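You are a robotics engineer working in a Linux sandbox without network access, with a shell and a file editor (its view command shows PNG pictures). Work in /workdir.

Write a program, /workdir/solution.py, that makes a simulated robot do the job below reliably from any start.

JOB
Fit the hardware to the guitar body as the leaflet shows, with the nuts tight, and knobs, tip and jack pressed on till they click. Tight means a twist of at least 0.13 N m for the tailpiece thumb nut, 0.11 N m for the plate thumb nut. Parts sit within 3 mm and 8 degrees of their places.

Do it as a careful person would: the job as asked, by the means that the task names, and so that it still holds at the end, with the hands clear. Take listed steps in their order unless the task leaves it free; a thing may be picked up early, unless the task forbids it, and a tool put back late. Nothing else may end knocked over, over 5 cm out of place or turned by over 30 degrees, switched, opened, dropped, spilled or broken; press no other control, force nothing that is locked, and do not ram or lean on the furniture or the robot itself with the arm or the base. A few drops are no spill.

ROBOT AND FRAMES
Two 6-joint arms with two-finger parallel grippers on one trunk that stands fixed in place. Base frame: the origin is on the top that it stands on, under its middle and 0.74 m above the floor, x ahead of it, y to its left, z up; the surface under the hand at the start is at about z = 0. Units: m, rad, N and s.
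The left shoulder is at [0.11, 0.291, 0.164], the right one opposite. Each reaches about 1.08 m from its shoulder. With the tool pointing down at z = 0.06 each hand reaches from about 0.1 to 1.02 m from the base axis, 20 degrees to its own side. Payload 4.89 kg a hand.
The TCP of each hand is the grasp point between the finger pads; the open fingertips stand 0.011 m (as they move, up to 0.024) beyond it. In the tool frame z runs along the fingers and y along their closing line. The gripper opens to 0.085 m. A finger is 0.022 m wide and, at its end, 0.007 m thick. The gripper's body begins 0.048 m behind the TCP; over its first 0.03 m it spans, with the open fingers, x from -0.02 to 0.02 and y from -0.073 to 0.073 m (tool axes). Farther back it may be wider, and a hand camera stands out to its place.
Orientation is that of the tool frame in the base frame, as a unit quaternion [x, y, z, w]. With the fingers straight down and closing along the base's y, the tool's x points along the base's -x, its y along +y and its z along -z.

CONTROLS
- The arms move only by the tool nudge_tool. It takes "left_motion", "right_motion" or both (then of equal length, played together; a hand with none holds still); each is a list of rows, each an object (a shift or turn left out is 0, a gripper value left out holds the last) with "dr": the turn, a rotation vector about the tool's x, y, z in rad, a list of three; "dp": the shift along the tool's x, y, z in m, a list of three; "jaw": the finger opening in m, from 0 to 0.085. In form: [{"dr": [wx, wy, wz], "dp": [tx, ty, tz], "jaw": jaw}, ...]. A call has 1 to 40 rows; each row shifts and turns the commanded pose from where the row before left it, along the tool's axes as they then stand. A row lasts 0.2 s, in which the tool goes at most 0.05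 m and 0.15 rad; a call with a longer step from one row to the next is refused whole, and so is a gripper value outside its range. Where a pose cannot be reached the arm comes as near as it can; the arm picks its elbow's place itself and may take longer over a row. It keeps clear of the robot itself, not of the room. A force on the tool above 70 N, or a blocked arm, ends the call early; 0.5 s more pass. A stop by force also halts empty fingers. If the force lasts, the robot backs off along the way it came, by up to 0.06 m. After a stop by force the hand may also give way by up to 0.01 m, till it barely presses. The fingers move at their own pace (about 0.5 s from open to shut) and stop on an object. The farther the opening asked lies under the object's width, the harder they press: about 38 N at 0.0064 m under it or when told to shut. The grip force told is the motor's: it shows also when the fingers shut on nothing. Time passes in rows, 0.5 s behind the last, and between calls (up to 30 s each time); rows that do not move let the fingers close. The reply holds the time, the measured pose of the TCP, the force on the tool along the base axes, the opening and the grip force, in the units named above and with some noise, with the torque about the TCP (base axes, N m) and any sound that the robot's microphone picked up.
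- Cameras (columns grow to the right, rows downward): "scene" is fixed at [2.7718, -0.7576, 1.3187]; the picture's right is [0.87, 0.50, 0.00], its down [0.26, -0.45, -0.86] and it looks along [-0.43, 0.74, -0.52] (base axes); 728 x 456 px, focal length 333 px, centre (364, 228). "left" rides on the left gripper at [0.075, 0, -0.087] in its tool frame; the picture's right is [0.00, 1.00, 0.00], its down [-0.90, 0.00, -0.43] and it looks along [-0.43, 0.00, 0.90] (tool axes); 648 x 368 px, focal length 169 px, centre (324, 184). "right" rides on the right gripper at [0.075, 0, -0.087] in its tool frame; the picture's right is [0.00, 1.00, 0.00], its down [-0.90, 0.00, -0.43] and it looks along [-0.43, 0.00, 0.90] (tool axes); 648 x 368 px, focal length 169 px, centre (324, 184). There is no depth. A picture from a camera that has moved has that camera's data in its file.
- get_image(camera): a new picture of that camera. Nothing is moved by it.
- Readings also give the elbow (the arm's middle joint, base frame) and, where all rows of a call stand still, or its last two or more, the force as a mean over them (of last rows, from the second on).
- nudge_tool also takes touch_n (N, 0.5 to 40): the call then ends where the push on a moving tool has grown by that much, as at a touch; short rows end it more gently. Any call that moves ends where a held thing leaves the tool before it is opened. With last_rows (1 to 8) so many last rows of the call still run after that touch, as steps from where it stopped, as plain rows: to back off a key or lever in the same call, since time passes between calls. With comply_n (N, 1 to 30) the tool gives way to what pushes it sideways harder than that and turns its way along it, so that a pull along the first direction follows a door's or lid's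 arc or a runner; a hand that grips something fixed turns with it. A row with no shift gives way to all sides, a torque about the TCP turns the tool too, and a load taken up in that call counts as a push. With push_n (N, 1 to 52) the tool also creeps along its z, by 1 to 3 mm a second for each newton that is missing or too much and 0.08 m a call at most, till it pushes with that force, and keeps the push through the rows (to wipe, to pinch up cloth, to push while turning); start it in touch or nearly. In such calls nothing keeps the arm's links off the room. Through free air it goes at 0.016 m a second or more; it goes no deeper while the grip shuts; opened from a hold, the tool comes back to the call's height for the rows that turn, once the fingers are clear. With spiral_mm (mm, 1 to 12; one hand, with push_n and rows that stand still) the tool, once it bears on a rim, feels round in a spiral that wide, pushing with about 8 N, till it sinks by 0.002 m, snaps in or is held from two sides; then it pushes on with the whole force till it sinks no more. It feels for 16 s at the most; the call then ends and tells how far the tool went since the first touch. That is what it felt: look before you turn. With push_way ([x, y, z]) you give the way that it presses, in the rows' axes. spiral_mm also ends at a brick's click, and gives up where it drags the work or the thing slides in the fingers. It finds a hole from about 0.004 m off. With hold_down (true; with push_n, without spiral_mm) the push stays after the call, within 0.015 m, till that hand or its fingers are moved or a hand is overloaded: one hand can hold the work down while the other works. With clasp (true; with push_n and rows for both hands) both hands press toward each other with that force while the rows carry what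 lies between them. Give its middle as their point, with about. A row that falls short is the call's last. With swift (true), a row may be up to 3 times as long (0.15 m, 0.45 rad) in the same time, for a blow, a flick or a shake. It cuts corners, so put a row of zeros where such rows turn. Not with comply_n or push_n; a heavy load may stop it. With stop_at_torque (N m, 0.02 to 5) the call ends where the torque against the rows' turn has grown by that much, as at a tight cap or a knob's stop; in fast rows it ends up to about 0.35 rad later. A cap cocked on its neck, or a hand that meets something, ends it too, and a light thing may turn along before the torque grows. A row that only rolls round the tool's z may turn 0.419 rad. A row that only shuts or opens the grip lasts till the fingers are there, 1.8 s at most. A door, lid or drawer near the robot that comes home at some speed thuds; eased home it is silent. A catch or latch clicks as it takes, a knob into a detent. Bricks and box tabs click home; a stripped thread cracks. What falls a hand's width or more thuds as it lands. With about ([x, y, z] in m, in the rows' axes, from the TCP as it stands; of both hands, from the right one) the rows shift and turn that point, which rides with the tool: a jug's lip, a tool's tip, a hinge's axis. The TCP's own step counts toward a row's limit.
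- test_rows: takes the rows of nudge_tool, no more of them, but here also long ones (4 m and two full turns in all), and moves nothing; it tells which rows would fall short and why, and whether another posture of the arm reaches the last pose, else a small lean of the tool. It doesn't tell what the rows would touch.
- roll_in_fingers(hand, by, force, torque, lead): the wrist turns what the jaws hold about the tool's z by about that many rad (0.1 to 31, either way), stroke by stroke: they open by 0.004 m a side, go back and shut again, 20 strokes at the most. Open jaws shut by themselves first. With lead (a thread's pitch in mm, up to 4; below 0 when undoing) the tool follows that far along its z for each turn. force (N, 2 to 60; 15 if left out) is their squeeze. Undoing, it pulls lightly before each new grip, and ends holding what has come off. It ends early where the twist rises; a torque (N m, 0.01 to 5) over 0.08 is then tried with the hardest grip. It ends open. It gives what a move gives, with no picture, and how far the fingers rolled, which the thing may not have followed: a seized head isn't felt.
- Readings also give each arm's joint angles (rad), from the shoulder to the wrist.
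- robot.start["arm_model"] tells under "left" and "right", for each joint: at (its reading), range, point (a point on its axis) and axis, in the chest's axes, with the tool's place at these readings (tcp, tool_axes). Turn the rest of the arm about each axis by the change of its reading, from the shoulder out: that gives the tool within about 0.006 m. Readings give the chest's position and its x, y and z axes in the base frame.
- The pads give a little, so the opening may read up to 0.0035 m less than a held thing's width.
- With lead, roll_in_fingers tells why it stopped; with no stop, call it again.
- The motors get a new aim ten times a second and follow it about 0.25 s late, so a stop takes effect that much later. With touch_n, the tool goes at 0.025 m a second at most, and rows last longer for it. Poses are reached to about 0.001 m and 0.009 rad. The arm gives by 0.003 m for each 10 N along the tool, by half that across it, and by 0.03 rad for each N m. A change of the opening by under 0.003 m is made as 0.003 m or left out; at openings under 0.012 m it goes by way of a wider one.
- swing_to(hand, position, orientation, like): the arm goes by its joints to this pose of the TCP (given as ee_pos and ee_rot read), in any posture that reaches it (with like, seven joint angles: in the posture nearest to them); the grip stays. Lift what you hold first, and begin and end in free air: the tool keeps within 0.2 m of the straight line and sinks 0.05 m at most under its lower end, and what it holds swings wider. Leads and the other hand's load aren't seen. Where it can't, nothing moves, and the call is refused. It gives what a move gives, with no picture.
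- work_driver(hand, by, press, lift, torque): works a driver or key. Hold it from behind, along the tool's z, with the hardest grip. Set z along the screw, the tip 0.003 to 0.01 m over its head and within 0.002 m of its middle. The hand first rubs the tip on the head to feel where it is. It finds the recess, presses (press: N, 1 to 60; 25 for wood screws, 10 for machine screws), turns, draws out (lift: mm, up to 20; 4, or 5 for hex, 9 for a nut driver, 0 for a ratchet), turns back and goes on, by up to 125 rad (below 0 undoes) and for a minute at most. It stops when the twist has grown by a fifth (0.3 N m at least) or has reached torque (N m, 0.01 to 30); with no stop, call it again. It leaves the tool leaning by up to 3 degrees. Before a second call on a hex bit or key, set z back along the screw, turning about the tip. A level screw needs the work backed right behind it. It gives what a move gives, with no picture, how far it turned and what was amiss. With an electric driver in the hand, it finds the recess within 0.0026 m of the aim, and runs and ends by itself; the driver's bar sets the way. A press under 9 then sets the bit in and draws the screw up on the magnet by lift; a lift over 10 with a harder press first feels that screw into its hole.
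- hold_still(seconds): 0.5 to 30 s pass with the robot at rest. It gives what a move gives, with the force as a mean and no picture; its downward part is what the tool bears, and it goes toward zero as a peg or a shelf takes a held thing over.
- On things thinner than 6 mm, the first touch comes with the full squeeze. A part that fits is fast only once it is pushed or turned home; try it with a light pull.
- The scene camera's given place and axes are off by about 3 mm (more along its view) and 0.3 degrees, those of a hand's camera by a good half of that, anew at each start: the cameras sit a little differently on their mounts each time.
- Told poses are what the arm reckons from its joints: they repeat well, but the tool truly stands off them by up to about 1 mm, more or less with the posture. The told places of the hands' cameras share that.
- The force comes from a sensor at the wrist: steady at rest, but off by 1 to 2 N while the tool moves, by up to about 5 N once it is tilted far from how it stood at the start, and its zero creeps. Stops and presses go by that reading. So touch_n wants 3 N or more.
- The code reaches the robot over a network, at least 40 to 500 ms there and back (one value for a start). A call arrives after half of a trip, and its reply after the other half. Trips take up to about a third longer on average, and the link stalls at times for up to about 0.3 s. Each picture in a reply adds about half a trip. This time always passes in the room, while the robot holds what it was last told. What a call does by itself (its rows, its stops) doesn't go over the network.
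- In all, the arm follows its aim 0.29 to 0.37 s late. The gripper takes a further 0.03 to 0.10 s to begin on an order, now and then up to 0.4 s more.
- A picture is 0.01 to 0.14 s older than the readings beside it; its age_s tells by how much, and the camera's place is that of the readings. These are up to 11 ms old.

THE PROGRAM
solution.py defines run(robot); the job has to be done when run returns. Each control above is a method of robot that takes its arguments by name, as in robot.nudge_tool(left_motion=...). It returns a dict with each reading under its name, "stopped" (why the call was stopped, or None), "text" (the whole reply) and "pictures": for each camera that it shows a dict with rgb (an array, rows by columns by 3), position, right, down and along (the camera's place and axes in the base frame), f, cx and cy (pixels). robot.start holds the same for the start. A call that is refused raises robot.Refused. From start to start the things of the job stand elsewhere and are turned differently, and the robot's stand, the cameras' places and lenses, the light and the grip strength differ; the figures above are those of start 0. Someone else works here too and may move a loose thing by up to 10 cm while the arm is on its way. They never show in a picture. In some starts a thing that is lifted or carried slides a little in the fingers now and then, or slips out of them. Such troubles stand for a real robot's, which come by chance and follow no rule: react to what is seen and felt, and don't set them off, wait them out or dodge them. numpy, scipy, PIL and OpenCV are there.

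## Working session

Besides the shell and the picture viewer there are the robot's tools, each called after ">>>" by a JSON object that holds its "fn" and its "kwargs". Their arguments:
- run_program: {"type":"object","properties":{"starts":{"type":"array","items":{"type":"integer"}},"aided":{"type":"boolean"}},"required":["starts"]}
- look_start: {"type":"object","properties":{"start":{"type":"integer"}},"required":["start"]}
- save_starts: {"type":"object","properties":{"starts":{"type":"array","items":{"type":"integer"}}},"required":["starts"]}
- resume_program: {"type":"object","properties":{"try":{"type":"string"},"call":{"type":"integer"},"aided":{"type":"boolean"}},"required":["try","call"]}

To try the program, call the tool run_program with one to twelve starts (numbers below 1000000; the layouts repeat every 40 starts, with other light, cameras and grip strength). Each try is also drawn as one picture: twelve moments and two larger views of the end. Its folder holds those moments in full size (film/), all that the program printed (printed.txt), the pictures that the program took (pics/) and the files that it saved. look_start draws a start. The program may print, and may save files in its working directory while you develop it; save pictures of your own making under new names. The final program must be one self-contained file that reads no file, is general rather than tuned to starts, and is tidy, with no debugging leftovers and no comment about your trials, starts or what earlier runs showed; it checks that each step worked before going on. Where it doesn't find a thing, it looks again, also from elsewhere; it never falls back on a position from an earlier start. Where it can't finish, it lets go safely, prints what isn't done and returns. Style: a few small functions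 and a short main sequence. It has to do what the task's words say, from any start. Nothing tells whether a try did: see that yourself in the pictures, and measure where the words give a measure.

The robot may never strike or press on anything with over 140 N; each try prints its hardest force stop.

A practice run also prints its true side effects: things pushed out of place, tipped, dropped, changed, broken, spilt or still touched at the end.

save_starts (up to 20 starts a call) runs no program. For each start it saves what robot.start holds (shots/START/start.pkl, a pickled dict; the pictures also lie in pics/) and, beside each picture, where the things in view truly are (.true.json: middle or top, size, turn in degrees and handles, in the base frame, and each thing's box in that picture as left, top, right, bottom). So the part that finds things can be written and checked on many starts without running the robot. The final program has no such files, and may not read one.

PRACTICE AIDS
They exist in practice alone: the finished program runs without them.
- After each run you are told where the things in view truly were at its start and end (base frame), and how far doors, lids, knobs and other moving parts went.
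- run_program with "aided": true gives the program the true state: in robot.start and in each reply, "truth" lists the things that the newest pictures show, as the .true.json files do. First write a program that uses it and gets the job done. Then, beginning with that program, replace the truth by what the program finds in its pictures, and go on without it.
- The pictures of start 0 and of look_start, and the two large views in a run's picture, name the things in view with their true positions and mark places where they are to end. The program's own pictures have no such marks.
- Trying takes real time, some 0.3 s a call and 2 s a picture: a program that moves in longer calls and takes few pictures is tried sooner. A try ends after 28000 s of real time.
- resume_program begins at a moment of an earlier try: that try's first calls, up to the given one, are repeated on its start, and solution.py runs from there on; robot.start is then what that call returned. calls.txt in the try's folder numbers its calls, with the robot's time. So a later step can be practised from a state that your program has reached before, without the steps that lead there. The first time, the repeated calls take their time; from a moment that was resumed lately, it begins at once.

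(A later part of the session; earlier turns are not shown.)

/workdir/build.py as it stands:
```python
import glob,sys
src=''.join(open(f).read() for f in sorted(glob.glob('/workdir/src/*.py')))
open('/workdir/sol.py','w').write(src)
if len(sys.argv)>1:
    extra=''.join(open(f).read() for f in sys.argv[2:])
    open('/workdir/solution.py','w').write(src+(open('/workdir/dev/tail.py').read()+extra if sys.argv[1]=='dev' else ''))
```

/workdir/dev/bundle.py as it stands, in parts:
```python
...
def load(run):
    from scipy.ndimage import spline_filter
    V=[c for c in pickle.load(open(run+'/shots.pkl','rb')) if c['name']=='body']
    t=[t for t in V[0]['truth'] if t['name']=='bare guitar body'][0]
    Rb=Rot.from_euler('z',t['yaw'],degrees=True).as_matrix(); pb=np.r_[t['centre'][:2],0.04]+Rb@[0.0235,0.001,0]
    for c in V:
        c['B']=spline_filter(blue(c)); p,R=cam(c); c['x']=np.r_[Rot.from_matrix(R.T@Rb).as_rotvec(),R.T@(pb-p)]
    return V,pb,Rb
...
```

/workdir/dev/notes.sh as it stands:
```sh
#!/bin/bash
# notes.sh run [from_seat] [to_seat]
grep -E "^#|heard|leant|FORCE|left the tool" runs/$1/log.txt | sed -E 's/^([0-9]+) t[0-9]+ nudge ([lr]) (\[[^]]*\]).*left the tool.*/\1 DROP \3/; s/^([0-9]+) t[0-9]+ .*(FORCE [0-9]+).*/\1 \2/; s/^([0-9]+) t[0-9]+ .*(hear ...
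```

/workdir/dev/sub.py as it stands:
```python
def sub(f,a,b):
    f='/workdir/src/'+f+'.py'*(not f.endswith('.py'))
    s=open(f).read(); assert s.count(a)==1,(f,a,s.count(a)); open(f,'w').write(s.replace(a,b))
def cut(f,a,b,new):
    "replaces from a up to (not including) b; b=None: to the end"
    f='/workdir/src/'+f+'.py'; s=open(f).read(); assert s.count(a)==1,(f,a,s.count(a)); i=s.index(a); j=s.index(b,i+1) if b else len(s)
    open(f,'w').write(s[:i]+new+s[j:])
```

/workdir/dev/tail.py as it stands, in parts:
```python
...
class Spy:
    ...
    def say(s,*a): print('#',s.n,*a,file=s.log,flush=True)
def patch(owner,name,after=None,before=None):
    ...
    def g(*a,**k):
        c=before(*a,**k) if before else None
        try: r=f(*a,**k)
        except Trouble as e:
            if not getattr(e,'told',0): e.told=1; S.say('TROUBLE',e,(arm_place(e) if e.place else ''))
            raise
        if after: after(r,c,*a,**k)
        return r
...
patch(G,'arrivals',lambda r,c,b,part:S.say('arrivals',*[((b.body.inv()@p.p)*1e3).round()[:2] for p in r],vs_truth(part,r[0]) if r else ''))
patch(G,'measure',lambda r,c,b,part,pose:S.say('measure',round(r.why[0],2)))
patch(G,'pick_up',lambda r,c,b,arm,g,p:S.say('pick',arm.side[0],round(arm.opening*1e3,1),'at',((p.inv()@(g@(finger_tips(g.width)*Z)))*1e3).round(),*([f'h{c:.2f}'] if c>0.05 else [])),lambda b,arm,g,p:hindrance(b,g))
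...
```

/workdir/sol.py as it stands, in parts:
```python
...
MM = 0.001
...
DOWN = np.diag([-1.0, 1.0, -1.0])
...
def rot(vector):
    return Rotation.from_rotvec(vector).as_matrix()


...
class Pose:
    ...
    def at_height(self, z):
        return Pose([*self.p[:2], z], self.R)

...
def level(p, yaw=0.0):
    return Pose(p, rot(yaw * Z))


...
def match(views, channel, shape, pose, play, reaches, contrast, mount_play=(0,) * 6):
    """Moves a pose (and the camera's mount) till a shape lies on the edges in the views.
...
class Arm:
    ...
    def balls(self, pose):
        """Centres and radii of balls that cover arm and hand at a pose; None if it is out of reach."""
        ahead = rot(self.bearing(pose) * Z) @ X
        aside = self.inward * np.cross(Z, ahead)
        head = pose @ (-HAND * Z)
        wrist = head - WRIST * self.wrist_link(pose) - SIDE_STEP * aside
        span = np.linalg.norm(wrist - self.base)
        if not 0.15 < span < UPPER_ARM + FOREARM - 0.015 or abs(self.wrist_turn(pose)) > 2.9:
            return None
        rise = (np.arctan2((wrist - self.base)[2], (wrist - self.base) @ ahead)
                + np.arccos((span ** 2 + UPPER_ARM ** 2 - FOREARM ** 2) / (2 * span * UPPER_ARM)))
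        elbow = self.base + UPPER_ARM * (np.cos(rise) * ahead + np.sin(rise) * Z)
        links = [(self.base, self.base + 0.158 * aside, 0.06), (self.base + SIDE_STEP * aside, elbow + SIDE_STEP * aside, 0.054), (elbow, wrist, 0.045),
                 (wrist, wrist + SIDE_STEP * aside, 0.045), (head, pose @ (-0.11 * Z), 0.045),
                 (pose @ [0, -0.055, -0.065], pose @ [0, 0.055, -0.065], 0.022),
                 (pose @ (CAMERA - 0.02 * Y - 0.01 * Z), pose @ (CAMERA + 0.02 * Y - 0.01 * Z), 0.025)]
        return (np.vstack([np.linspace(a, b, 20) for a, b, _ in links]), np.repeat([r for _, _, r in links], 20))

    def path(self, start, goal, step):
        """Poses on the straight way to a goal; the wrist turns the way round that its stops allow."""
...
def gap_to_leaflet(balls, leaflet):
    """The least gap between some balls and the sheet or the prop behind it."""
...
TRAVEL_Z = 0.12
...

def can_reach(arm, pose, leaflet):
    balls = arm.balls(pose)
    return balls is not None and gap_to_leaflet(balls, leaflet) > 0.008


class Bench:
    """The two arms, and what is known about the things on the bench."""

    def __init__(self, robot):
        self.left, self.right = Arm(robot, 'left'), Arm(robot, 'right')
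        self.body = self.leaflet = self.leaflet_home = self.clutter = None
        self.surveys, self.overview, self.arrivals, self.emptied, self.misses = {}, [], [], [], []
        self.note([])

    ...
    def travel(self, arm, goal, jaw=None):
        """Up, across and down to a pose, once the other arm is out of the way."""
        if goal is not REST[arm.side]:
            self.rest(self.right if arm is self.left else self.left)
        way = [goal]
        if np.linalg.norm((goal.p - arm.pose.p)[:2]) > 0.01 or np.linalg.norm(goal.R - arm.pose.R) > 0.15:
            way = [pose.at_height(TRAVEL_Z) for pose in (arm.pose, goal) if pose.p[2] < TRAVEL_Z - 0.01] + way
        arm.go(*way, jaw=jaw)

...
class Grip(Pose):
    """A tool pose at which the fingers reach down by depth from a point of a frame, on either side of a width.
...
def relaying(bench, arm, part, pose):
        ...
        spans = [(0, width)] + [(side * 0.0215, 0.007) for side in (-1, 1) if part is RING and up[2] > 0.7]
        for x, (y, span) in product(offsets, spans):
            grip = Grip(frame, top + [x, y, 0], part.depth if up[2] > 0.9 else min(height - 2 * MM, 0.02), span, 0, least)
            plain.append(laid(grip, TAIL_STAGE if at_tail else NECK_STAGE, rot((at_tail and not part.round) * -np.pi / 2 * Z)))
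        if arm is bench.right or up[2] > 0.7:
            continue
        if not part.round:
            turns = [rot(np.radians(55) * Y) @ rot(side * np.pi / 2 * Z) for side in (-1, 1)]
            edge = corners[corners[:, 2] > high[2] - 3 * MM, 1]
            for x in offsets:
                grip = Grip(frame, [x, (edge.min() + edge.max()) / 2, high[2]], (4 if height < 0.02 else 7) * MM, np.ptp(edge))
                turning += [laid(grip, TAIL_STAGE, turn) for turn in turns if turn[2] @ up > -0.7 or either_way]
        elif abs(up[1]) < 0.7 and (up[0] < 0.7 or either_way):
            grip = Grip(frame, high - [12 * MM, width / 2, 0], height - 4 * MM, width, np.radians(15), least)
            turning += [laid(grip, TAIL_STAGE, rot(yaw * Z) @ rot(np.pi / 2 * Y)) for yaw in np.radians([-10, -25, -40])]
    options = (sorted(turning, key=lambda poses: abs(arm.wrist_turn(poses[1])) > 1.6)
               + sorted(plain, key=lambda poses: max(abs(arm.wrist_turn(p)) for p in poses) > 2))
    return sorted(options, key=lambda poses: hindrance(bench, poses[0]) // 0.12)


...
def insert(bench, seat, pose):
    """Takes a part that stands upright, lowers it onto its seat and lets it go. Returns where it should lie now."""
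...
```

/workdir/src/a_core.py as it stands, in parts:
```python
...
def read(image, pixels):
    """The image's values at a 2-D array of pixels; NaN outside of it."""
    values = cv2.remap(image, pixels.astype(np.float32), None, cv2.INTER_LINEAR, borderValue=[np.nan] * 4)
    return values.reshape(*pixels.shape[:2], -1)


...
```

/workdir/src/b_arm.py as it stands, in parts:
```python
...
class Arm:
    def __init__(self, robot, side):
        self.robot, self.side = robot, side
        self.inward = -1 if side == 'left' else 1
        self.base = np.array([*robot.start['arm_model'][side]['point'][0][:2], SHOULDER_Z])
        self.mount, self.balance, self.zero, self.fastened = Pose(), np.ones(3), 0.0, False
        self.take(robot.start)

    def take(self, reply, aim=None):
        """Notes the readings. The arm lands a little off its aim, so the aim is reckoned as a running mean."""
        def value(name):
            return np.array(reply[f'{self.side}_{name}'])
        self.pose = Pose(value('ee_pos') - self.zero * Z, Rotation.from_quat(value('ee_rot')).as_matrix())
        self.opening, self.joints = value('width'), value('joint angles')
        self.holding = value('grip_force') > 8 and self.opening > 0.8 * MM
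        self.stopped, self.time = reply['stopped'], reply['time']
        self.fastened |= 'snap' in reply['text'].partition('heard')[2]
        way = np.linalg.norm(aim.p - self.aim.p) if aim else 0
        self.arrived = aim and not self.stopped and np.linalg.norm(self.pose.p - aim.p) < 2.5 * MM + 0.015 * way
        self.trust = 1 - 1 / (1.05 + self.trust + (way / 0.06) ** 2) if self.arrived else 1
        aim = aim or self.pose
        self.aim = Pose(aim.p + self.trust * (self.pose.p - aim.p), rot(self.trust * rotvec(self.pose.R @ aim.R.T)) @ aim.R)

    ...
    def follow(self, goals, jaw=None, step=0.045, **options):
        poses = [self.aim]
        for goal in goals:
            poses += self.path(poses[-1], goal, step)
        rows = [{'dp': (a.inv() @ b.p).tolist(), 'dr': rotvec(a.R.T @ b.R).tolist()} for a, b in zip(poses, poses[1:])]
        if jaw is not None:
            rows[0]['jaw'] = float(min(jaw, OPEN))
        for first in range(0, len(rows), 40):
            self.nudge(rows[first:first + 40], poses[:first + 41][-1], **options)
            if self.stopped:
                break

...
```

View /workdir/runs/032_start78/film.png

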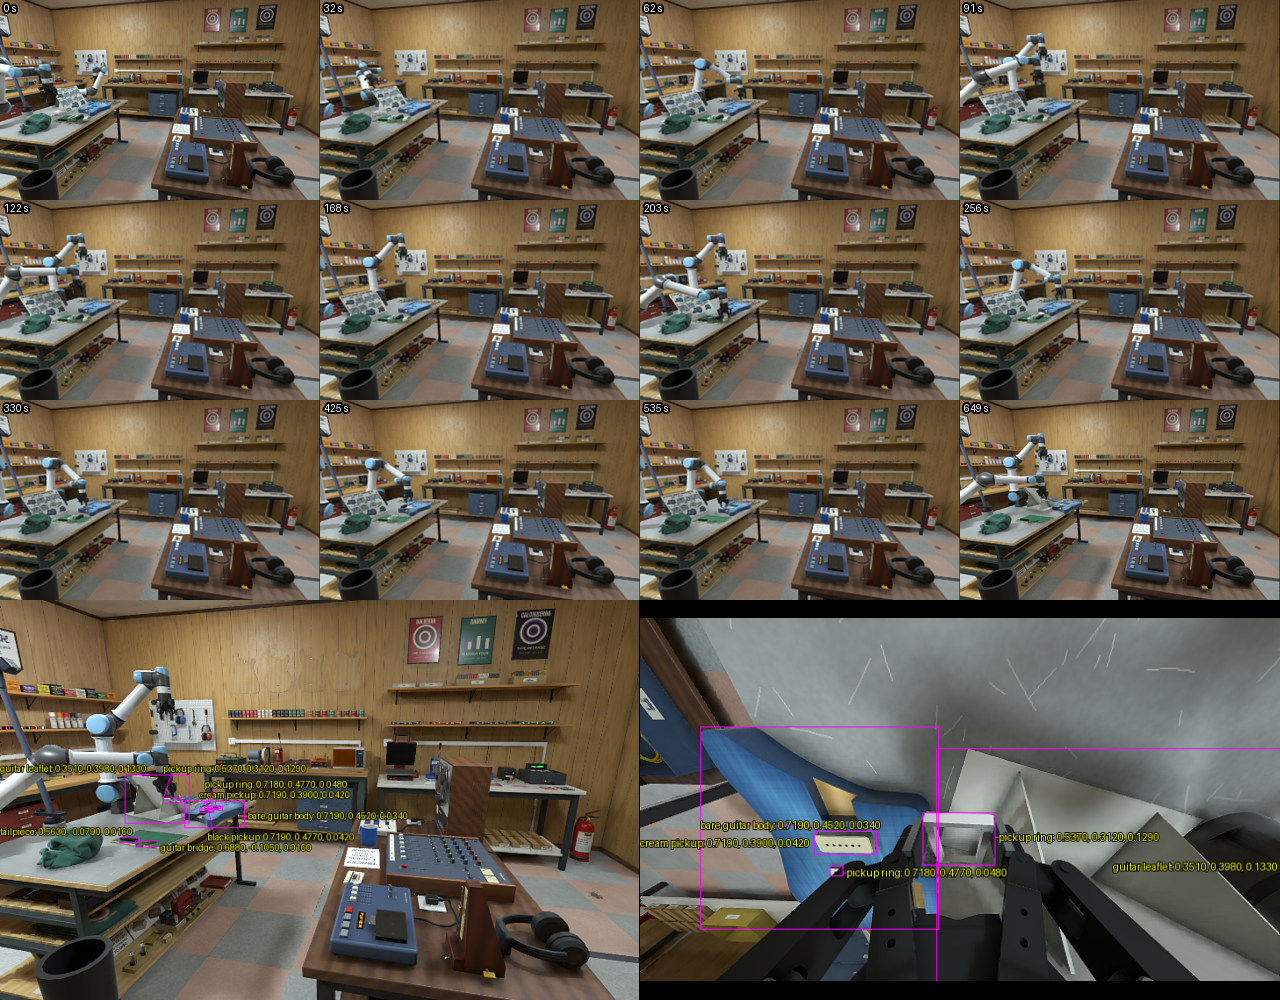

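```bash
cd /workdir; bash dev/notes.sh 032_start31 0 1 | cut -c1-5000; echo; bash dev/notes.sh 032_start54 1 1 | cut -c1-4000; echo; bash dev/notes.sh 032_start52 1 1 | cut -c1-4000
```

```text
===== 0 cream pickup t92|62 sight 0 +----|66 see 0 0.90 /0.22 [-363 -167 -20] tilt 0 e[1 -1 0] tt0|68 touch -0.5|70 pick r 35.3 at [31 0 4]|71 DROP [625.2 43.5 120.2]|71 TROUBLE a part slipped from the fingers [625 44 120]|78 see 1 0.02 /0.01 [-180 -8 14] tilt 180 [0.2 0.5 0.5] |85 arrivals [-243 1] [-367 -183] |89 see 2 0.43 /0.04 [-217 23 -29] tilt 180 |89 see 3 0.49 /0.44 [-217 23 -29] tilt 0 |93 see 4 0.00 /0.00 [-367 -183 -29] tilt 0 0 |102 sight 1 -----|107 see 5 0.55 /0.02 [-217 24 -29] tilt 180 |107 see 6 0.53 /0.33 [-217 24 -29] tilt 180 |109 touch -0.5|111 pick r 34.7 at [0 0 6]|113 touch -0.4|115 relaid|120 see 7 0.51 /0.04 [-76 87 12] tilt 180 e[0 -2 -2] tt180|120 see 8 0.51 /0.22 [-76 87 12] tilt 180 e[-141 212 33] tt0|122 touch -0.3|125 TROUBLE the fingers did not close on a part |131 see 9 0.54 /0.03 [-76 87 13] tilt 180 e[0 -2 -1] tt180|131 see 10 0.54 /0.20 [-76 87 13] tilt 180 e[-141 212 34] tt0|133 touch 0.8|136 TROUBLE the fingers did not close on a part |142 see 11 0.58 /0.05 [-76 87 14] tilt 180 e[0 -2 -1] tt180|142 see 12 0.57 /0.24 [-76 87 14] tilt 180 e[-141 212 34] tt0|144 touch 5.0|146 dragged [-0 -13 0]|150 see 13 0.53 /0.07 [-81 86 13] tilt 179 e[0 -2 -2] tt180|150 see 14 0.53 /0.17 [-81 86 13] tilt 179 e[-140 207 33] tt0|152 touch -0.5|155 TROUBLE the fingers did not close on a part |161 see 15 0.70 /0.05 [-81 86 14] tilt 180 e[0 -2 -1] tt180|161 see 16 0.71 /0.12 [-81 86 14] tilt 180 e[-140 207 34] tt0|163 touch -1.0|166 TROUBLE the fingers did not close on a part |172 see 17 0.73 /0.03 [-81 86 14] tilt 180 e[-0 -1 -1] tt180|172 see 18 0.73 /0.19 [-81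 86 14] tilt 180 e[-140 208 34] tt0|174 touch 5.1|176 dragged [6 -10 0]|180 see 19 0.35 /0.06 [-81 85 14] tilt 180 [0.9 1 0.5] e[1 -1 -1] tt180|180 see 20 0.35 /0.15 [-81 85 14] tilt 180 [0.9 1 0.5] e[-138 207 34] tt0|187 arrivals [-73 81] [-299 -34] [-367 -182] e[4 7 -1] tt180|192 see 21 0.40 /0.05 [-81 85 14] tilt 180 [0.9 1 0.5] e[0 -1 -1] tt180|192 see 22 0.40 /0.22 [-81 85 14] tilt 180 [0.9 1 0.5] e[-139 208 34] tt0|197 see 23 0.47 /0.03 [-288 -55 -22] tilt 179 e[140 -209 -37] tt180|197 see 24 0.91 /0.40 [-288 -55 -20] tilt 0 e[1 -0 0] tt0|201 see 25 0.00 /0.00 [-367 -182 -29] tilt 0 0 e[267 -288 -44] tt180|204 touch -0.9|207 TROUBLE the fingers did not close on a part |213 see 26 0.20 /0.04 [-81 84 14] tilt 180 [0.7 1 0.5] e[0 -2 -1] tt180|213 see 27 0.20 /0.17 [-81 84 12] tilt 179 [0.8 1 0.5] e[-138 208 32] tt0|220 arrivals [-74 81] [-299 -34] [-367 -183] e[3 6 -1] tt180|225 see 28 0.34 /0.04 [-81 84 14] tilt 180 [0.8 1 0.5] e[0 -2 -1] tt180|225 see 29 0.34 /0.15 [-81 84 13] tilt 179 [0.9 1 0.5] e[-138 207 33] tt0|230 see 30 0.52 /0.04 [-288 -55 -22] tilt 179 e[139 -209 -37] tt180|230 see 31 1.03 /0.36 [-288 -55 -20] tilt 0 e[1 -0 0] tt0|234 see 32 0.00 /0.00 [-367 -183 -29] tilt 0 0 e[267 -288 -44] tt180|237 touch 1.0|240 TROUBLE the fingers did not close on a part |246 see 33 0.18 /0.07 [-81 85 14] tilt 180 [0.7 1 0.5] e[0 -2 -1] tt180|246 see 34 0.19 /0.16 [-81 85 14] tilt 180 [0.7 1 0.5] e[-139 207 34] tt0|253 arrivals [-73 82] [-294 -34] [-369 -183] e[3 7 -1] tt180|258 see 35 0.32 /0.03 [-81 86 12] tilt 178 [0.9 1 0.5] e[-0 -1 -2] tt180|258 see 36 0.33 /0.13 [-81 86 12] tilt 178 [0.9 1 0.5] e[-139 208 33] tt0|263 see 37 0.54 /0.03 [-289 -55 -20] tilt 180 e[140 -209 -35] tt180|263 see 38 1.07 /0.37 [-289 -55 -20] tilt 0 e[1 -0 0] tt0|267 see 39 0.00 /0.00 [-369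 -183 -29] tilt 0 0 e[268 -289 -44] tt180|270 touch 5.9|272 dragged [-0 13 0]|276 see 40 0.28 /0.06 [-72 84 14] tilt 180 [0.8 1 0.5] e[-0 -2 -1] tt180|276 see 41 0.30 /0.21 [-72 84 14] tilt 180 [0.9 1 0.5] e[-138 217 34] tt0|283 arrivals [-69 81] [-299 -34] [-367 -185] e[3 1 -1] tt180|288 see 42 0.34 /0.04 [-72 85 12] tilt 179 [0.9 1 0.5] e[-1 -2 -2] tt180|288 see 43 0.34 /0.14 [-72 85 12] tilt 179 [0.9 1 0.5] e[-139 217 33] tt0|293 see 44 0.57 /0.03 [-289 -56 -20] tilt 180 e[139 -219 -35] tt180|293 see 45 0.83 /0.40 [-289 -55 -20] tilt 0 e[1 -0 0] tt0|297 see 46 0.00 /0.00 [-367 -185 -29] tilt 0 0 e[269 -298 -44] tt180|300 touch 1.1|303 TROUBLE the fingers did not close on a part |309 see 47 0.31 /0.03 [-71 86 14] tilt 180 [0.9 1 0.5] e[-0 -2 -1] tt180|309 see 48 0.31 /0.22 [-71 86 14] tilt 180 [0.9 1 0.5] e[-139 217 34] tt0|316 arrivals [-69 82] [-367 -183] [-293 -35] e[3 1 -1] tt180|321 see 49 0.32 /0.07 [-71 86 12] tilt 179 [0.9 1 0.5] e[-0 -2 -2] tt180|321 see 50 0.32 /0.14 [-71 86 12] tilt 179 [0.9 1 0.5] e[-139 217 33] tt0|326 see 51 0.00 /0.00 [-367 -183 -29] tilt 0 0 e[268 -298 -44] tt180|330 see 52 0.54 /0.04 [-289 -55 -20] tilt 180 e[140 -219 -35] tt180|330 see 53 1.07 /0.34 [-289 -55 -20] tilt 0 e[1 -0 0] tt0|333 touch 0.0|336 TROUBLE the fingers did not close on a part |342 see 54 0.28 /0.04 [-71 85 14] tilt 180 [0.8 1 0.5] e[1 -2 -1] tt180|342 see 55 0.28 /0.20 [-71 85 14] tilt 180 [0.8 1 0.5] e[-138 217 34] tt0|349 arrivals [-69 81] [-299 -35] [-367 -184] e[4 1 -1] tt180|354 see 56 0.39 /0.08 [-71 85 14] tilt 180 [0.9 1 0.5] e[0 -2 -1] tt180|354 see
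===== 1 black pickup t898|366 sight 2 +----|370 see 60 0.68 /0.37 [-289 -55 -20] tilt 0 e[1 -0 0] tt0|372 touch -0.1|374 pick r 34.7 at [0 0 4] h0.36|376 TROUBLE the right arm did not get there (out of reach) |379 touch 27.7|381 let go|388 see 61 0.19 /0.10 [-79 85 14] tilt 180 [0.5 0.9 0.5] e[4 -2 -28] tt0|395 arrivals [-72 83] [-278 -62] [-109 49] [-205 274] e[5 4 -28] tt0|400 see 62 0.31 /0.13 [-75 88 24] tilt 137 [0.4 0.9 0.5] e[0 2 -19] tt0|405 see 63 0.19 /0.02 [-261 -80 -26] tilt 90 [0.2 0.7 0.5] e[169 -185 -69] tt0|410 see 64 0.22 /0.03 [-73 87 18] tilt 141 [0.3 0.9 0.5] e[1 3 -25] tt0|415 see 65 0.00 /0.00 [-205 274 -29] tilt 0 0 e[-185 -128 -72] tt0|417 t1046 nudge l [495.8 88.7 111.5] 89.7 [0.9 -42.5] f [1.5 1.4 0.8] w40.0 g0 stopped in row 18 (left hand): the arm was blocked; the commanded pose |417 TROUBLE the left arm did not get there (stopped in row 18 (left hand): the arm was blocked; the commanded pose is now the measured one) |423 see 66 0.11 /0.10 [-53 55 21] tilt 36 [0.4 0.7 0.9] e[23 18 -22] tt0|430 arrivals [-76 77] [-278 -64] [-140 61] e[0 -5 -28] tt0|435 see 67 0.23 /0.08 [-68 87 17] tilt 90 [0.3 0.9 0.5] e[-10 3 -25] tt0|440 see 68 0.19 /0.01 [-260 -78 -26] tilt 90 [0.2 0.7 0.5] e[155 -188 -69] tt0|445 see 69 0.18 /0.03 [-161 42 14] tilt 180 [0.2 0.4 0.5] e[35 -90 -28] tt0|447 touch 27.0|448 TROUBLE the fingers did not close on a part |454 see 70 0.18 /0.15 [-74 73 17] tilt 90 [0.5 0.9 0.5] e[4 -2 -25] tt0|461 arrivals [-76 76] [-278 -64] e[1 -4 -28] tt0|466 see 71 0.26 /0.08 [-70 87 17] tilt 90 [0.3 0.9 0.5] e[-9 1 -25] tt0|471 see 72 0.19 /0.02 [-261 -81 -26] tilt 90 [0.2 0.7 0.5] e[158 -190 -69] tt0|474 touch 26.7|475 TROUBLE the fingers did not close on a part |481 see 73 0.14 /0.09 [-73 73 17] tilt 90 [0.4 0.9 0.5] e[4 -1 -25] tt0|488 arrivals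 [-76 77] [-279 -64] [-143 73] e[0 -4 -28] tt0|493 see 74 0.26 /0.08 [-70 73 14] tilt 0 [0.4 0.9 0.4] e[4 2 -28] tt0|498 see 75 0.19 /0.02 [-260 -77 -26] tilt 90 [0.2 0.6 0.5] e[154 -188 -69] tt0|503 see 76 0.19 /0.01 [-138 90 21] tilt 132 [0.2 0.4 0.5] e[-13 -67 -21] tt0|505 touch 28.0|506 dragged [-0 0 0]|510 see 77 0.11 /0.10 [-78 98 17] tilt 90 [0.4 0.9 0.5] e[-1 -1 -25] tt0|517 arrivals [-81 113] [-279 -64] [-141 97] e[-17 -4 -28] tt0|522 see 78 0.27 /0.10 [-72 97 17] tilt 90 [0.4 0.9 0.5] e[-1 4 -25] tt0|527 see 79 0.20 /0.02 [-262 -77 -26] tilt 90 [0.2 0.7 0.5] e[173 -186 -69] tt0|532 see 80 0.19 /0.07 [-109 118 21] tilt 135 [0.2 0.5 0.5] e[-22 -32 -21] tt0|534 touch 26.0|535 TROUBLE the fingers did not close on a part |541 see 81 0.11 /0.10 [-80 93 14] tilt 180 [0.4 1 0.5] e[3 -3 -28] tt0|548 arrivals [-81 114] [-278 -64] [-142 98] e[-18 -4 -28] tt0|553 see 82 0.28 /0.09 [-74 90 27] tilt 146 [0.4 0.9 0.5] e[6 3 -15] tt0|558 see 83 0.19 /0.01 [-261 -79 -26] tilt 90 [0.2 0.7 0.5] e[174 -185 -69] tt0|563 see 84 0.19 /0.04 [-110 118 21] tilt 135 [0.2 0.5 0.5] e[-21 -33 -21] tt0|565 touch -0.3|567 TROUBLE the fingers did not close on a part |573 see 85 0.51 /0.27 [-72 81 14] tilt 180 |575 touch 5.1|577 dragged [-6 -10 0]|581 see 86 0.35 /0.20 [-80 86 14] tilt 180 [0.9 1 0.5] |588 arrivals [-49 247] [-126 220] [-279 -63] [-40 86] |593 see 87 0.57 /0.17 [-77 217 -29] tilt 180 |595 touch -1.0|598 TROUBLE the fingers did not close on a part |604 see 88 0.25 /0.25 [-76 216 -30] tilt 178 [0.6 1 0.5] e[-0 -1 -1] tt180|611 arrivals [-49 247] [-125 221] [-279 -64] [-40 86] e[-31 26 0] tt180|616 see 89 0.57 /0.21 [-77 217 -29] tilt 180 e[-0 -2 0] tt180|618 touch -1.0|621 TROUBLE the fingers did not close on a part |627 see 90 0.29 /0.27 [-77 215 -33] tilt 8 [0.8 1 0.2] e[2 -2 -4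] tt180|634 arrivals [-49 249] [-126 218] [-279 -64] [-39 84] e[-33 26 0] tt180|639 see 91 0.50 /0.14 [-77 216 -29] tilt 180 e[-0 -2 0] tt180|641 touch 4.6|643 dragged [-4 11 0]|647 see 92 0.33 /0.28 [-66 220 -29] tilt 180 [0.6 1 0.5] |654 arrivals [-49 252] [-278 -64] [-118 219] [-40 86] |659 see 93 0.46 /0.18 [-66 221 -29] tilt 180 |661 touch -0.7|664 TROUBLE the fingers did not close on a part |670 see 94 0.09 /0.09 [-43 252 -17] tilt 90 [0.3 0.9 1.7] e[-22 -51 12] tt180|677 arrivals [-38 255] [-279 -63] [-39 86] e[-25 -46 0] tt180|681 see 95 0.31 /0.13 [7 229 -31] tilt 2 [0.8 1 0.2] e[1 -1 -1] tt180|685 see 96 0.20 /0.03 [-262 -80 -26] tilt 90 [0.2 0.7 0.5] e[311 -271 3] tt180|690 see 97 0.14 /0.16 [-80 86 13] tilt 1 [0.9 1 0] e[144 -89 42] tt180|692 TROUBLE the black pickup is no longer where it was seen |698 see 98 0.33 /0.16 [7 230 -30] tilt 179 [0.8 1 0.5] e[1 -1 -1] tt180

===== 1 black pickup t263|109 sight 1 +----|113 see 4 0.71 /0.33 [-344 -51 -20] tilt 0 e[1 -0 0] tt0|115 touch 0.5|117 pick r 34.8 at [0 0 4]|118 DROP [524.6 212.3 118.8]|118 TROUBLE a part slipped from the fingers [525 212 119]|125 see 5 0.00 /0.00 [-76 86 75] tilt 0 0 e[-27 194 97] tt169|132 arrivals [-242 58] [-329 42] [-404 43] e[7 29 -8] tt169|136 see 6 0.49 /0.28 [-272 67 -24] tilt 11 e[-1 -1 -2] tt169|138 touch 0.8|140 pick r 34.8 at [0 0 4] h0.07|142 touch -0.7|144 relaid|149 see 7 0.35 /0.21 [-76 88 13] tilt 179 [0.8 1 0.5] e[-0 -2 -2] tt180|156 arrivals [-64 84] [-357 34] e[4 11 -1] tt180|161 see 8 0.65 /0.28 [-75 88 14] tilt 180 e[0 -1 -1] tt180|163 touch -0.2|166 TROUBLE the fingers did not close on a part |172 see 9 0.34 /0.25 [-76 88 14] tilt 180 [0.7 1 0.5] e[-1 -2 -1] tt180|179 arrivals [-65 84] [-357 34] [-421 -201] e[4 9 -1] tt180|184 see 10 0.53 /0.26 [-76 89 13] tilt 179 e[-1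 -2 -2] tt180|186 touch -1.1|189 TROUBLE the fingers did not close on a part |195 see 11 0.41 /0.21 [-76 89 14] tilt 180 [0.7 1 0.5] e[-1 -2 -1] tt180|202 arrivals [-60 84] [-357 34] e[4 15 -1] tt180|207 see 12 0.66 /0.24 [-75 89 14] tilt 180 e[-1 -1 -1] tt180|209 touch 5.1|211 dragged [6 -10 0]|215 see 13 0.58 /0.24 [-81 86 14] tilt 180 e[-1 -2 -1] tt180|217 touch -0.3|220 TROUBLE the fingers did not close on a part |226 see 14 0.46 /0.29 [-81 86 14] tilt 180 e[-1 -2 -1] tt180|228 touch -0.8|231 TROUBLE the fingers did not close on a part |237 see 15 0.44 /0.21 [-81 86 13] tilt 179 e[-0 -2 -1] tt180|239 touch 4.9|241 dragged [1 -13 0]|245 see 16 0.19 /0.25 [-81 86 13] tilt 179 [0.8 1 0.5] e[-1 -2 -1] tt180|252 arrivals [-64 81] [-357 35] [-52 299] e[4 16 -1] tt180|257 see 17 0.38 /0.24 [-80 86 14] tilt 180 [0.8 1 0.5] e[-1 -1 -1] tt180|262 see 18 0.20 /0.05 [-356 37 -23] tilt 150 [0.6 0.2 0.5] e[58 -275 -37] tt180|266 see 19 0.00 /0.03 [-82 307 -13] tilt 134 [0.3 0.4 0.5] e[-221 -11 -28] tt180|269 touch -0.7|272 TROUBLE the fingers did not close on a part |278 see 20 0.19 /0.26 [-81 87 14] tilt 180 [0.7 1 0.5] e[-1 -1 -1] tt180|285 arrivals [-63 83] [-332 22] [-404 43] e[3 18 -1] tt180|290 see 21 0.31 /0.26 [-81 86 14] tilt 180 [0.8 1 0.5] e[-0 -1 -1] tt180|295 see 22 0.20 /0.09 [-352 39 -21] tilt 106 [0.6 0.2 0.5] e[57 -270 -36] tt180|299 see 23 0.00 /0.00 [-404 43 -29] tilt 0 0 e[55 -323 -44] tt180|302 touch -0.3|305 TROUBLE the fingers did not close on a part |311 see 24 0.17 /0.25 [-81 88 14] tilt 180 [0.6 1 0.5] e[-1 -1 -1] tt180|318 arrivals [-64 82] [-330 22] [-404 43] [-137 86] e[5 17 -1] tt180|323 see 25 0.26 /0.31 [-81 88 14] tilt 180 [0.7 1 0.5] e[-1 -1 -1] tt180|328 see 26 0.20 /0.02 [-356 36 -29] tilt 0 [0.5 0.2 0.6] e[61 -274 -44] tt180|332 see 27 0.00 /0.00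 [-404 43 -29] tilt 0 0 e[56 -322 -44] tt180|337 see 28 0.19 /0.20 [-83 88 12] tilt 178 [0.6 1 0.5] e[-1 -3 -3] tt180|339 touch 4.7|341 dragged [6 -10 0]|345 see 29 0.20 /0.25 [-92 82 14] tilt 180 [0.7 1 0.5] e[-1 -1 -1] tt180|352 arrivals [-69 78] [-359 34] [-139 80] e[3 22 -1] tt180|357 see 30 0.35 /0.22 [-91 82 14] tilt 180 [0.8 1 0.5] e[-1 -1 -1] tt180|362 see 31 0.22 /0.04 [-353 35 -28] tilt 175 [0.6 0.2 0.5] e[56 -261 -42] tt180|367 see 32 0.26 /0.34 [-91 82 14] tilt 178 [0.8 1 0.5] e[-1 -1 -1] tt180|369 touch 1.2|372 TROUBLE the fingers did not close on a part |378 see 33 0.17 /0.22 [-92 83 14] tilt 180 [0.6 1 0.5] e[-1 -1 -1] tt180|385 arrivals [-76 78] [-357 34] [-141 81] [-52 299] e[3 15 -1] tt180|390 see 34 0.27 /0.28 [-91 83 13] tilt 178 [0.8 1 0.5] e[-1 -1 -1] tt180|395 see 35 0.25 /0.04 [-354 33 -29] tilt 10 [0.7 0.2 1.2] e[58 -262 -44] tt180|400 see 36 0.29 /0.47 [-91 82 14] tilt 178 [0.8 1 0.5] e[-1 -0 -1] tt180|405 see 37 0.00 /0.05 [-61 323 -13] tilt 135 [0.2 0.5 0.5] e[-243 21 -28] tt180|408 touch -0.5|411 TROUBLE the fingers did not close on a part |417 see 38 0.26 /0.21 [-91 84 14] tilt 180 [0.8 1 0.5] e[-1 -2 -1] tt180|424 arrivals [-76 80] [-357 34] [-141 83] e[3 14 -1] tt180|429 see 39 0.28 /0.34 [-90 84 11] tilt 1 [0.9 1 0.1] e[-0 -1 -3] tt180

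===== 1 black pickup t210|109 sight 1 +----|113 see 3 0.94 /0.34 [-342 -37 -20] tilt 0 e[1 0 0] tt0|115 touch -1.7|117 TROUBLE the fingers did not close on a part |125 see 4 0.00 /0.00 [-342 -37 -20] tilt 0 [0.9 1 3.5] e[28 62 0] tt0|133 arrivals [-380 -16] e[8 23 -9] tt0|137 see 5 1.14 /0.38 [-403 -7 -20] tilt 0 e[1 -0 0] tt0|139 touch -0.7|141 pick r 34.8 at [0 0 4]|142 DROP [596.6 5.1 119.5]|142 TROUBLE a part slipped from the fingers [597 5 120]|150 see 6 0.08 /0.02 [-275 17 -17] tilt 90 [0.3 0.6 3.2] e[-64 34 3] tt180|158 arrivals [-303 -58] e[12 9 -9] tt180|162 see 7 0.61 /0.33 [-312 -45 -20] tilt 180 e[0 0 0] tt180|164 touch 1.1|166 pick r 34.8 at [0 0 6]|168 touch 1.6|170 relaid|175 see 8 0.34 /0.17 [-75 89 14] tilt 180 [0.7 0.9 0.5] e[-0 1 -1] tt180|182 arrivals [-58 83] e[5 18 -1] tt180|187 see 9 0.65 /0.21 [-75 89 14] tilt 180 e[-0 1 -1] tt180|189 touch -0.1|192 TROUBLE the fingers did not close on a part |198 see 10 0.38 /0.15 [-75 88 14] tilt 180 [0.7 0.9 0.5] e[-0 1 -1] tt180|205 arrivals [-58 83] e[4 18 -1] tt180|210 see 11 0.64 /0.19 [-75 88 14] tilt 180 e[-0 1 -1] tt180|212 touch 1.1|215 TROUBLE the fingers did not close on a part |221 see 12 0.31 /0.12 [-75 88 14] tilt 180 [0.6 0.9 0.5] e[-0 1 -1] tt180|228 arrivals [-59 83] e[4 17 -1] tt180|233 see 13 0.48 /0.22 [-75 88 14] tilt 180 e[-0 1 -1] tt180|235 touch 5.0|237 dragged [6 -9 0]|241 see 14 0.39 /0.20 [-81 84 14] tilt 180 [0.7 0.9 0.5] e[0 0 -1] tt180|248 arrivals [-62 79] [-133 95] e[4 19 -1] tt180|253 see 15 0.64 /0.23 [-81 83 14] tilt 180 e[0 0 -1] tt180|255 touch 0.1|258 TROUBLE the fingers did not close on a part |264 see 16 0.39 /0.20 [-81 83 14] tilt 180 [0.7 0.9 0.5] e[-0 -0 -1] tt180|271 arrivals [-62 77] [-132 94] e[5 19 -1] tt180|276 see 17 0.60 /0.22 [-81 83 14] tilt 180 e[-0 0 -1] tt180|278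 touch -0.9|281 TROUBLE the fingers did not close on a part |287 see 18 0.38 /0.24 [-81 82 14] tilt 180 [0.7 0.9 0.5] e[-0 0 -1] tt180|294 arrivals [-62 77] e[4 19 -1] tt180|299 see 19 0.61 /0.23 [-81 82 14] tilt 180 e[-0 0 -1] tt180|301 touch 5.1|303 dragged [1 -11 0]|307 see 20 0.16 /0.19 [-81 82 14] tilt 180 [0.6 0.9 0.5] e[-0 0 -1] tt180|314 arrivals [-62 77] e[4 19 -1] tt180|319 see 21 0.26 /0.20 [-81 82 14] tilt 180 [0.7 0.9 0.5] e[-0 0 -1] tt180|321 touch 1.0|324 TROUBLE the fingers did not close on a part |330 see 22 0.14 /0.17 [-81 81 14] tilt 180 [0.6 0.9 0.5] e[0 0 -1] tt180|337 arrivals [-62 76] [-132 92] e[5 19 -1] tt180|342 see 23 0.25 /0.21 [-81 82 14] tilt 180 [0.6 0.9 0.5] e[0 0 -1] tt180|346 see 24 0.22 /0.24 [-82 81 13] tilt 179 [0.7 1 0.5] e[1 -1 -1] tt180|348 touch -0.6|351 TROUBLE the fingers did not close on a part |357 see 25 0.18 /0.18 [-81 81 14] tilt 180 [0.7 0.9 0.5] e[-0 0 -1] tt180|364 arrivals [-62 76] [-133 83] e[4 19 -1] tt180|369 see 26 0.26 /0.22 [-81 81 14] tilt 180 [0.7 0.9 0.5] e[-0 0 -1] tt180|373 see 27 0.23 /0.24 [-81 80 14] tilt 179 [0.7 0.9 0.5] e[0 0 -1] tt180|375 touch 5.2|377 dragged [0 -12 0]|381 see 28 0.11 /0.18 [-93 82 12] tilt 179 [0.6 0.9 0.5] e[-0 1 -2] tt180|388 arrivals [-68 76] [-138 83] e[4 25 -1] tt180|393 see 29 0.30 /0.24 [-92 81 14] tilt 180 [0.7 0.9 0.5] e[-0 1 -1] tt180|397 see 30 0.27 /0.32 [-93 81 13] tilt 179 [0.8 0.9 0.5] e[-0 -0 -2] tt180|399 touch -0.6|402 TROUBLE the fingers did not close on a part |408 see 31 0.13 /0.18 [-92 81 13] tilt 179 [0.7 0.9 0.5] e[0 0 -2] tt180|415 arrivals [-68 75] [-138 82] e[5 24 -1] tt180|420 see 32 0.33 /0.22 [-92 81 14] tilt 180 [0.8 0.9 0.5] e[0 -0 -1] tt180|424 see 33 0.24 /0.24 [-93 81 13] tilt 179 [0.7 0.9 0.5] e[0 -1 -2] tt180|426 touch 0.1|429 TROUBLE the fingers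 did not close on a part |435 see 34 0.10 /0.17 [-93 81 13] tilt 178 [0.6 0.9 0.5] e[-1 1 -1] tt180|442 arrivals [-69 75] [-140 82] e[5 24 -1] tt180|447 see 35 0.30 /0.22 [-92 81 14] tilt 180 [0.7 0.9 0.5] e[-0 1 -1] tt180|451 see 36 0.27 /0.35 [-93 81 12] tilt 5 [0.8 0.9 0.4] e[-1 1 -3] tt180|453 touch 4.8|455 dragged [-7 11 0]|459 see 37 0.17 /0.16 [-82 85 14] tilt 180 [0.7 0.9 0.5] e[-1 0
```

```bash
cd /workdir; awk '($1>=162 && $1<=166) || ($1=="#" && $2>=162 && $2<=166)' runs/032_start54/log.txt | cut -c1-160
cd dev; python3 - <<'E'
from sub import *
sub('g_hold',"""            edge = corners[corners[:, 2] > high[2] - 3 * MM, 1]
            for x in offsets:
                grip = Grip(frame, [x, (edge.min() + edge.max()) / 2, high[2]], (4 if height < 0.02 else 7) * MM, np.ptp(edge))
""","""            depth = (4 if height < 0.02 else 7) * MM
            edge = corners[corners[:, 2] > high[2] - 0.8 * depth, 1]
            for x in offsets:
                grip = Grip(frame, [x, (edge.min() + edge.max()) / 2, high[2]], depth, np.ptp(edge))
""")
sub('a_core','''"""Centres and radii of balls that cover arm and hand at a pose; None if it is out of reach."""''','''"""Centres and radii of balls that cover arm, hand and load at a pose; None if it is out of reach."""''')
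sub('a_core',"""(head, pose @ (-0.11 * Z), 0.045),
""","""(head, pose @ (-0.11 * Z), 0.045), (pose.p, pose.p, 0.08 * self.holding),
""")
cut('e_bench',"def can_reach(arm, pose, leaflet):","class Bench:",'''def clearance(arm, pose, leaflet):
    balls = arm.balls(pose)
    return -1 if balls is None else gap_to_leaflet(balls, leaflet)


def can_reach(arm, pose, leaflet):
    return clearance(arm, pose, leaflet) > 0.008


def crossing(arm, start, goal, leaflet):
    """The corners of a way from one pose to another: straight, or round the leaflet if that leaves more room."""
    def room(corners):
        poses = [pose for a, b in zip([start] + corners, corners + [goal]) for pose in arm.path(a, b, 0.04)]
        return min(0.02, *(clearance(arm, pose, leaflet) for pose in poses)) - 0.002 * len(corners)

    detours = [[Pose(np.maximum(pose.p, [x, -1, z]), pose.R) for pose in (start, goal)] for x, z in ((0.5, 0), (0, 0.22), (0.5, 0.22))]
    return max([[]] + detours, key=room) if leaflet and room([]) < 0.015 else []


''')
sub('e_bench',"""            way = [pose.at_height(TRAVEL_Z) for pose in (arm.pose, goal) if pose.p[2] < TRAVEL_Z - 0.01] + way
""","""            start, end = (pose.at_height(TRAVEL_Z) if pose.p[2] < TRAVEL_Z - 0.01 else pose for pose in (arm.pose, goal))
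            way = [start] * (start is not arm.pose) + crossing(arm, start, end, self.leaflet) + [end] * (end is not goal) + way
""")
E
cd ..; python3 build.py; ls shots | head -3; cat > dev/t40.py <<'E'
import sys,pickle,re,time,glob; sys.path.insert(0,'/workdir')
from sol import *
class R: pass
r=R(); r.start=pickle.load(open('/workdir/shots/0/start.pkl','rb'))
arms={'l':Arm(r,'left'),'r':Arm(r,'right')}
def room(arm,way,leaf): return min(clearance(arm,p,leaf) for a,b in zip(way,way[1:]) for p in arm.path(a,b,0.03))
for f in sorted(glob.glob('/workdir/runs/'+sys.argv[1]+'*/log.txt')):
    leaf=None; last={}; n=0; t0=time.time(); out=[]
    for l in open(f):
        m=re.match(r'# \d+ leaflet .*-> \[ *([-\d.]+) +([-\d.]+)\]',l)
        if m: leaf=level([float(m[1])/1e3,float(m[2])/1e3,0])
        m=re.match(r'(\d+) t\d+ nudge ([lr]) \[([^]]*)\] ([-\d.]+) (\[[^]]*\] )?f .* w([\d.]+) g(\d+)',l)
        if not m: continue
        p=np.array(m[3].split(),float)/1e3; le=np.radians([*map(float,m[5].strip('[] ').split()),0]) if m[5] else np.zeros(3)
        pose=Pose(p,rot(le)@rot(np.radians(float(m[4]))*Z)@DOWN); hold=float(m[6])>1 and int(m[7])>8
        a=arms[m[2]]; old=last.get(m[2]); last[m[2]]=pose
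        if leaf is None or old is None or np.linalg.norm((old.p-p)[:2])<0.03: continue
        if abs(abs(np.degrees(np.linalg.norm(le)))-29.5)<1.5 or abs(abs(np.degrees(np.arccos(-old.R[2,2]*0.99999)))-29.5)<1.5: continue
        a.holding=hold; s,e=(q.at_height(max(q.p[2],TRAVEL_Z)) for q in (old,pose)); n+=1
        c=crossing(a,s,e,leaf); d=room(a,[s,e],leaf)
        if c or d<0.008: out.append(f"{m[1]}{m[2]}{'H'*hold} {(s.p*1e3).round()}->{(e.p*1e3).round()} direct {d*1e3:.0f} ends {clearance(a,s,leaf)*1e3:.0f},{clearance(a,e,leaf)*1e3:.0f} new {room(a,[s,*c,e],leaf)*1e3:.0f} {(c[0].p*1e3).round() if c else ''}")
    print(f.split('/')[-2],n,f'{time.time()-t0:.1f}s',len(out)); print(*['   '+o for o in out[:6]],sep='\n')
E
cd dev; OMP_NUM_THREADS=1 python3 t40.py 032 | cut -c1-170
```

```text
162 t413 nudge l [522.9 212.6 116.4] 92.1 f [0.3 0.  0.3] w45.2 g0   
163 t418 nudge l [522.5 211.6  88. ] 92.1 f [0.1 0.2 0. ] w45.2 g0 {'touch_n': 5}  
# 163 touch -0.2
164 t420 nudge l [522.5 211.8  88.1] 92.1 f [0.  0.5 0. ] w34.8 g29   
165 t421 nudge l [522.6 211.8  88.1] 92.1 f [ 0.3  0.2 -0.2] w43.2 g0   
166 t422 nudge l [522.3 211.7 128. ] 92.1 f [-0.3  0.3 -0.7] w43.2 g0   
# 166 TROUBLE the fingers did not close on a part 
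0
1
10Traceback (most recent call last):
  File "<stdin>", line 10, in <module>
  File "/workdir/dev/sub.py", line 3, in sub
    s=open(f).read(); assert s.count(a)==1,(f,a,s.count(a)); open(f,'w').write(s.replace(a,b))
                             ^^^^^^^^^^^^^
AssertionError: ('/workdir/src/a_core.py', '"""Centres and radii of balls that cover arm and hand at a pose; None if it is out of reach."""', 0)
Traceback (most recent call last):
  File "/workdir/dev/t40.py", line 20, in <module>
    c=crossing(a,s,e,leaf); d=room(a,[s,e],leaf)
      ^^^^^^^^
NameError: name 'crossing' is not defined
```

```bash
cd /workdir/dev; python3 - <<'E'
from sub import *
sub('b_arm','''"""Centres and radii of balls that cover arm and hand at a pose; None if it is out of reach."""''','''"""Centres and radii of balls that cover arm, hand and load at a pose; None if it is out of reach."""''')
sub('b_arm',"""(head, pose @ (-0.11 * Z), 0.045),
""","""(head, pose @ (-0.11 * Z), 0.045), (pose.p, pose.p, 0.08 * self.holding),
""")
cut('e_bench',"def can_reach(arm, pose, leaflet):","class Bench:",'''def clearance(arm, pose, leaflet):
    balls = arm.balls(pose)
    return -1 if balls is None else gap_to_leaflet(balls, leaflet)


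def can_reach(arm, pose, leaflet):
    return clearance(arm, pose, leaflet) > 0.008


def crossing(arm, start, goal, leaflet):
    """The corners of a way from one pose to another: straight, or round the leaflet if that leaves more room."""
    def room(corners):
        poses = [pose for a, b in zip([start] + corners, corners + [goal]) for pose in arm.path(a, b, 0.04)]
        return min(0.02, *(clearance(arm, pose, leaflet) for pose in poses)) - 0.002 * len(corners)

    detours = [[Pose(np.maximum(pose.p, [x, -1, z]), pose.R) for pose in (start, goal)] for x, z in ((0.5, 0), (0, 0.22), (0.5, 0.22))]
    return max([[]] + detours, key=room) if leaflet and room([]) < 0.015 else []


''')
sub('e_bench',"""            way = [pose.at_height(TRAVEL_Z) for pose in (arm.pose, goal) if pose.p[2] < TRAVEL_Z - 0.01] + way
""","""            start, end = (pose.at_height(TRAVEL_Z) if pose.p[2] < TRAVEL_Z - 0.01 else pose for pose in (arm.pose, goal))
            way = [start] * (start is not arm.pose) + crossing(arm, start, end, self.leaflet) + [end] * (end is not goal) + way
""")
E
cd ..; python3 build.py; cd dev; OMP_NUM_THREADS=1 python3 t40.py 032 | cut -c1-170
```

```text
032_start1 343 2.6s 0

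032_start22 404 3.5s 0

032_start31 481 4.3s 0

032_start32 324 2.4s 0

032_start39 387 2.8s 0

032_start52 728 6.0s 0

032_start54 776 6.4s 0

032_start59 431 3.1s 0

032_start63 320 2.4s 1
   221rH [ 325. -241.  120.]->[493. 223. 120.] direct -15 ends -11,75 new 13 [ 500. -241.  220.]
032_start64 366 2.7s 0

032_start74 307 2.5s 0

032_start78 89 0.9s 2
   39r [ 451. -700.  399.]->[600. 150. 359.] direct -1000 ends 77,-1000 new -1000 
   248rH [ 327. -214.  120.]->[547. 232. 120.] direct -20 ends -22,45 new -11 [ 327. -214.  220.]
```

```bash
cd /workdir/dev; python3 - <<'E'
from sub import *
cut('e_bench',"    def room(corners):","class Bench:",'''    def tightness(corners):
        poses = [pose for a, b in zip([start] + corners, corners + [goal]) for pose in arm.path(a, b, 0.04)]
        return sum(max(0.02 - clearance(arm, pose, leaflet), 0) for pose in poses) + 0.003 * len(corners)

    detours = [[Pose(np.maximum(pose.p, [x, -1, z]), pose.R) for pose in (start, goal)] for x, z in ((0.5, 0), (0, 0.22), (0.5, 0.22))]
    return min([[]] + detours, key=tightness) if leaflet and tightness([]) > 0.006 else []


''')
sub('b_arm',"""        self.fastened |= """,'''        self.pace = 0.4 if 'passed its limit' in (self.stopped or '') else self.pace
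        self.fastened |= ''')
sub('b_arm',"self.mount, self.balance, self.zero, self.fastened = Pose(), np.ones(3), 0.0, False","self.mount, self.balance, self.zero, self.pace, self.fastened = Pose(), np.ones(3), 0.0, 1.0, False")
sub('b_arm',"poses += self.path(poses[-1], goal, step)","poses += self.path(poses[-1], goal, min(step, 0.045 * self.pace))")
sub('b_arm','''"""Notes the readings. The arm lands a little off its aim, so the aim is reckoned as a running mean."""''','''"""Notes the readings. The arm lands a little off its aim, so the aim is reckoned as a running mean. After a knock
        it goes more slowly."""''')
s=open('tail.py').read()
s=s.replace("patch(G,'measure',lambda r,c,b,part,pose:S.say('measure',round(r.why[0],2)))","patch(G,'measure',lambda r,c,b,part,pose:S.say('measure',np.round(r.why,2)))\npatch(G,'crossing',lambda r,c,*a:r and S.say('DETOUR',(r[0].p*1e3).round()))")
open('tail.py','w').write(s)
E
cd ..; python3 build.py; cd dev; OMP_NUM_THREADS=1 python3 t40.py 03 | cut -c1-170 | grep -v '^$' | grep -v ' 0$'
```

```text
030_start25 830 4.3s 1
   37r [ 450. -701.  401.]->[600. 152. 357.] direct -1000 ends 77,-1000 new -1000 
030_start31 1030 5.3s 3
   1704l [905. 408. 120.]->[760. 242. 120.] direct 7 ends 16,14 new 7 
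   1753l [911. 395. 120.]->[749. 248. 120.] direct 7 ends 15,17 new 7 
   1830l [906. 390. 125.]->[744. 239. 125.] direct 7 ends 14,19 new 7 
030_start33 842 3.5s 2
   1676l [615. 124. 204.]->[774. 124. 203.] direct 7 ends 68,7 new 7 
   1970l [615. 123. 203.]->[775. 123. 204.] direct 7 ends 68,7 new 7 
030_start39 936 4.8s 14
   409l [676. 656. 120.]->[623. 341. 135.] direct 17 ends 28,34 new 19 [676. 656. 220.]
   411l [623. 341. 135.]->[717. 706. 120.] direct 16 ends 34,26 new 18 [623. 341. 220.]
   415l [766. 605. 120.]->[622. 343. 134.] direct 13 ends 23,34 new 15 [766. 605. 220.]
   452l [591. 348. 120.]->[760. 640. 120.] direct 15 ends 37,27 new 16 [591. 348. 220.]
   771lH [644. 583. 120.]->[608. 398. 120.] direct 18 ends 22,27 new 20 [644. 583. 220.]
   1523l [616. 344. 125.]->[676. 601. 120.] direct 16 ends 34,23 new 18 [616. 344. 220.]
031_start22 520 4.3s 31
   322lH [742. 643. 120.]->[660. 293. 121.] direct 11 ends 25,29 new 14 [742. 643. 220.]
   340l [644. 292. 120.]->[815. 671. 120.] direct 10 ends 33,28 new 12 [644. 292. 220.]
   350lH [775. 623. 120.]->[584. 294. 120.] direct 12 ends 23,48 new 13 [775. 623. 220.]
   464l [621. 293. 130.]->[737. 661. 120.] direct 13 ends 40,27 new 15 [621. 293. 220.]
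   474l [696. 610. 120.]->[663. 342. 120.] direct 13 ends 22,24 new 15 [696. 610. 220.]
   494l [620. 427. 120.]->[660. 469. 125.] direct 15 ends 22,15 new 15 [620. 427. 220.]
031_start25 314 1.8s 1
   37r [ 450. -701.  400.]->[602. 149. 361.] direct -1000 ends 76,-1000 new -1000 
031_start31 571 2.8s 1
   401l [615. 118. 204.]->[775. 119. 204.] direct 7 ends 70,7 new 7 
031_start32 504 2.4s 1
   819r [ 642. -286.  131.]->[786. -97. 130.] direct -1000 ends 68,-1000 new -1000 
032_start63 320 1.7s 1
   221rH [ 325. -241.  120.]->[493. 223. 120.] direct -15 ends -11,75 new 13 [ 500. -241.  220.]
032_start78 89 0.8s 3
   39r [ 451. -700.  399.]->[600. 150. 359.] direct -1000 ends 77,-1000 new -1000 
   244r [ 245. -304.  129.]->[ 328. -214.  120.] direct 16 ends 24,59 new 28 [ 245. -304.  220.]
   248rH [ 327. -214.  120.]->[547. 232. 120.] direct -20 ends -22,45 new -11 [ 327. -214.  220.]
```

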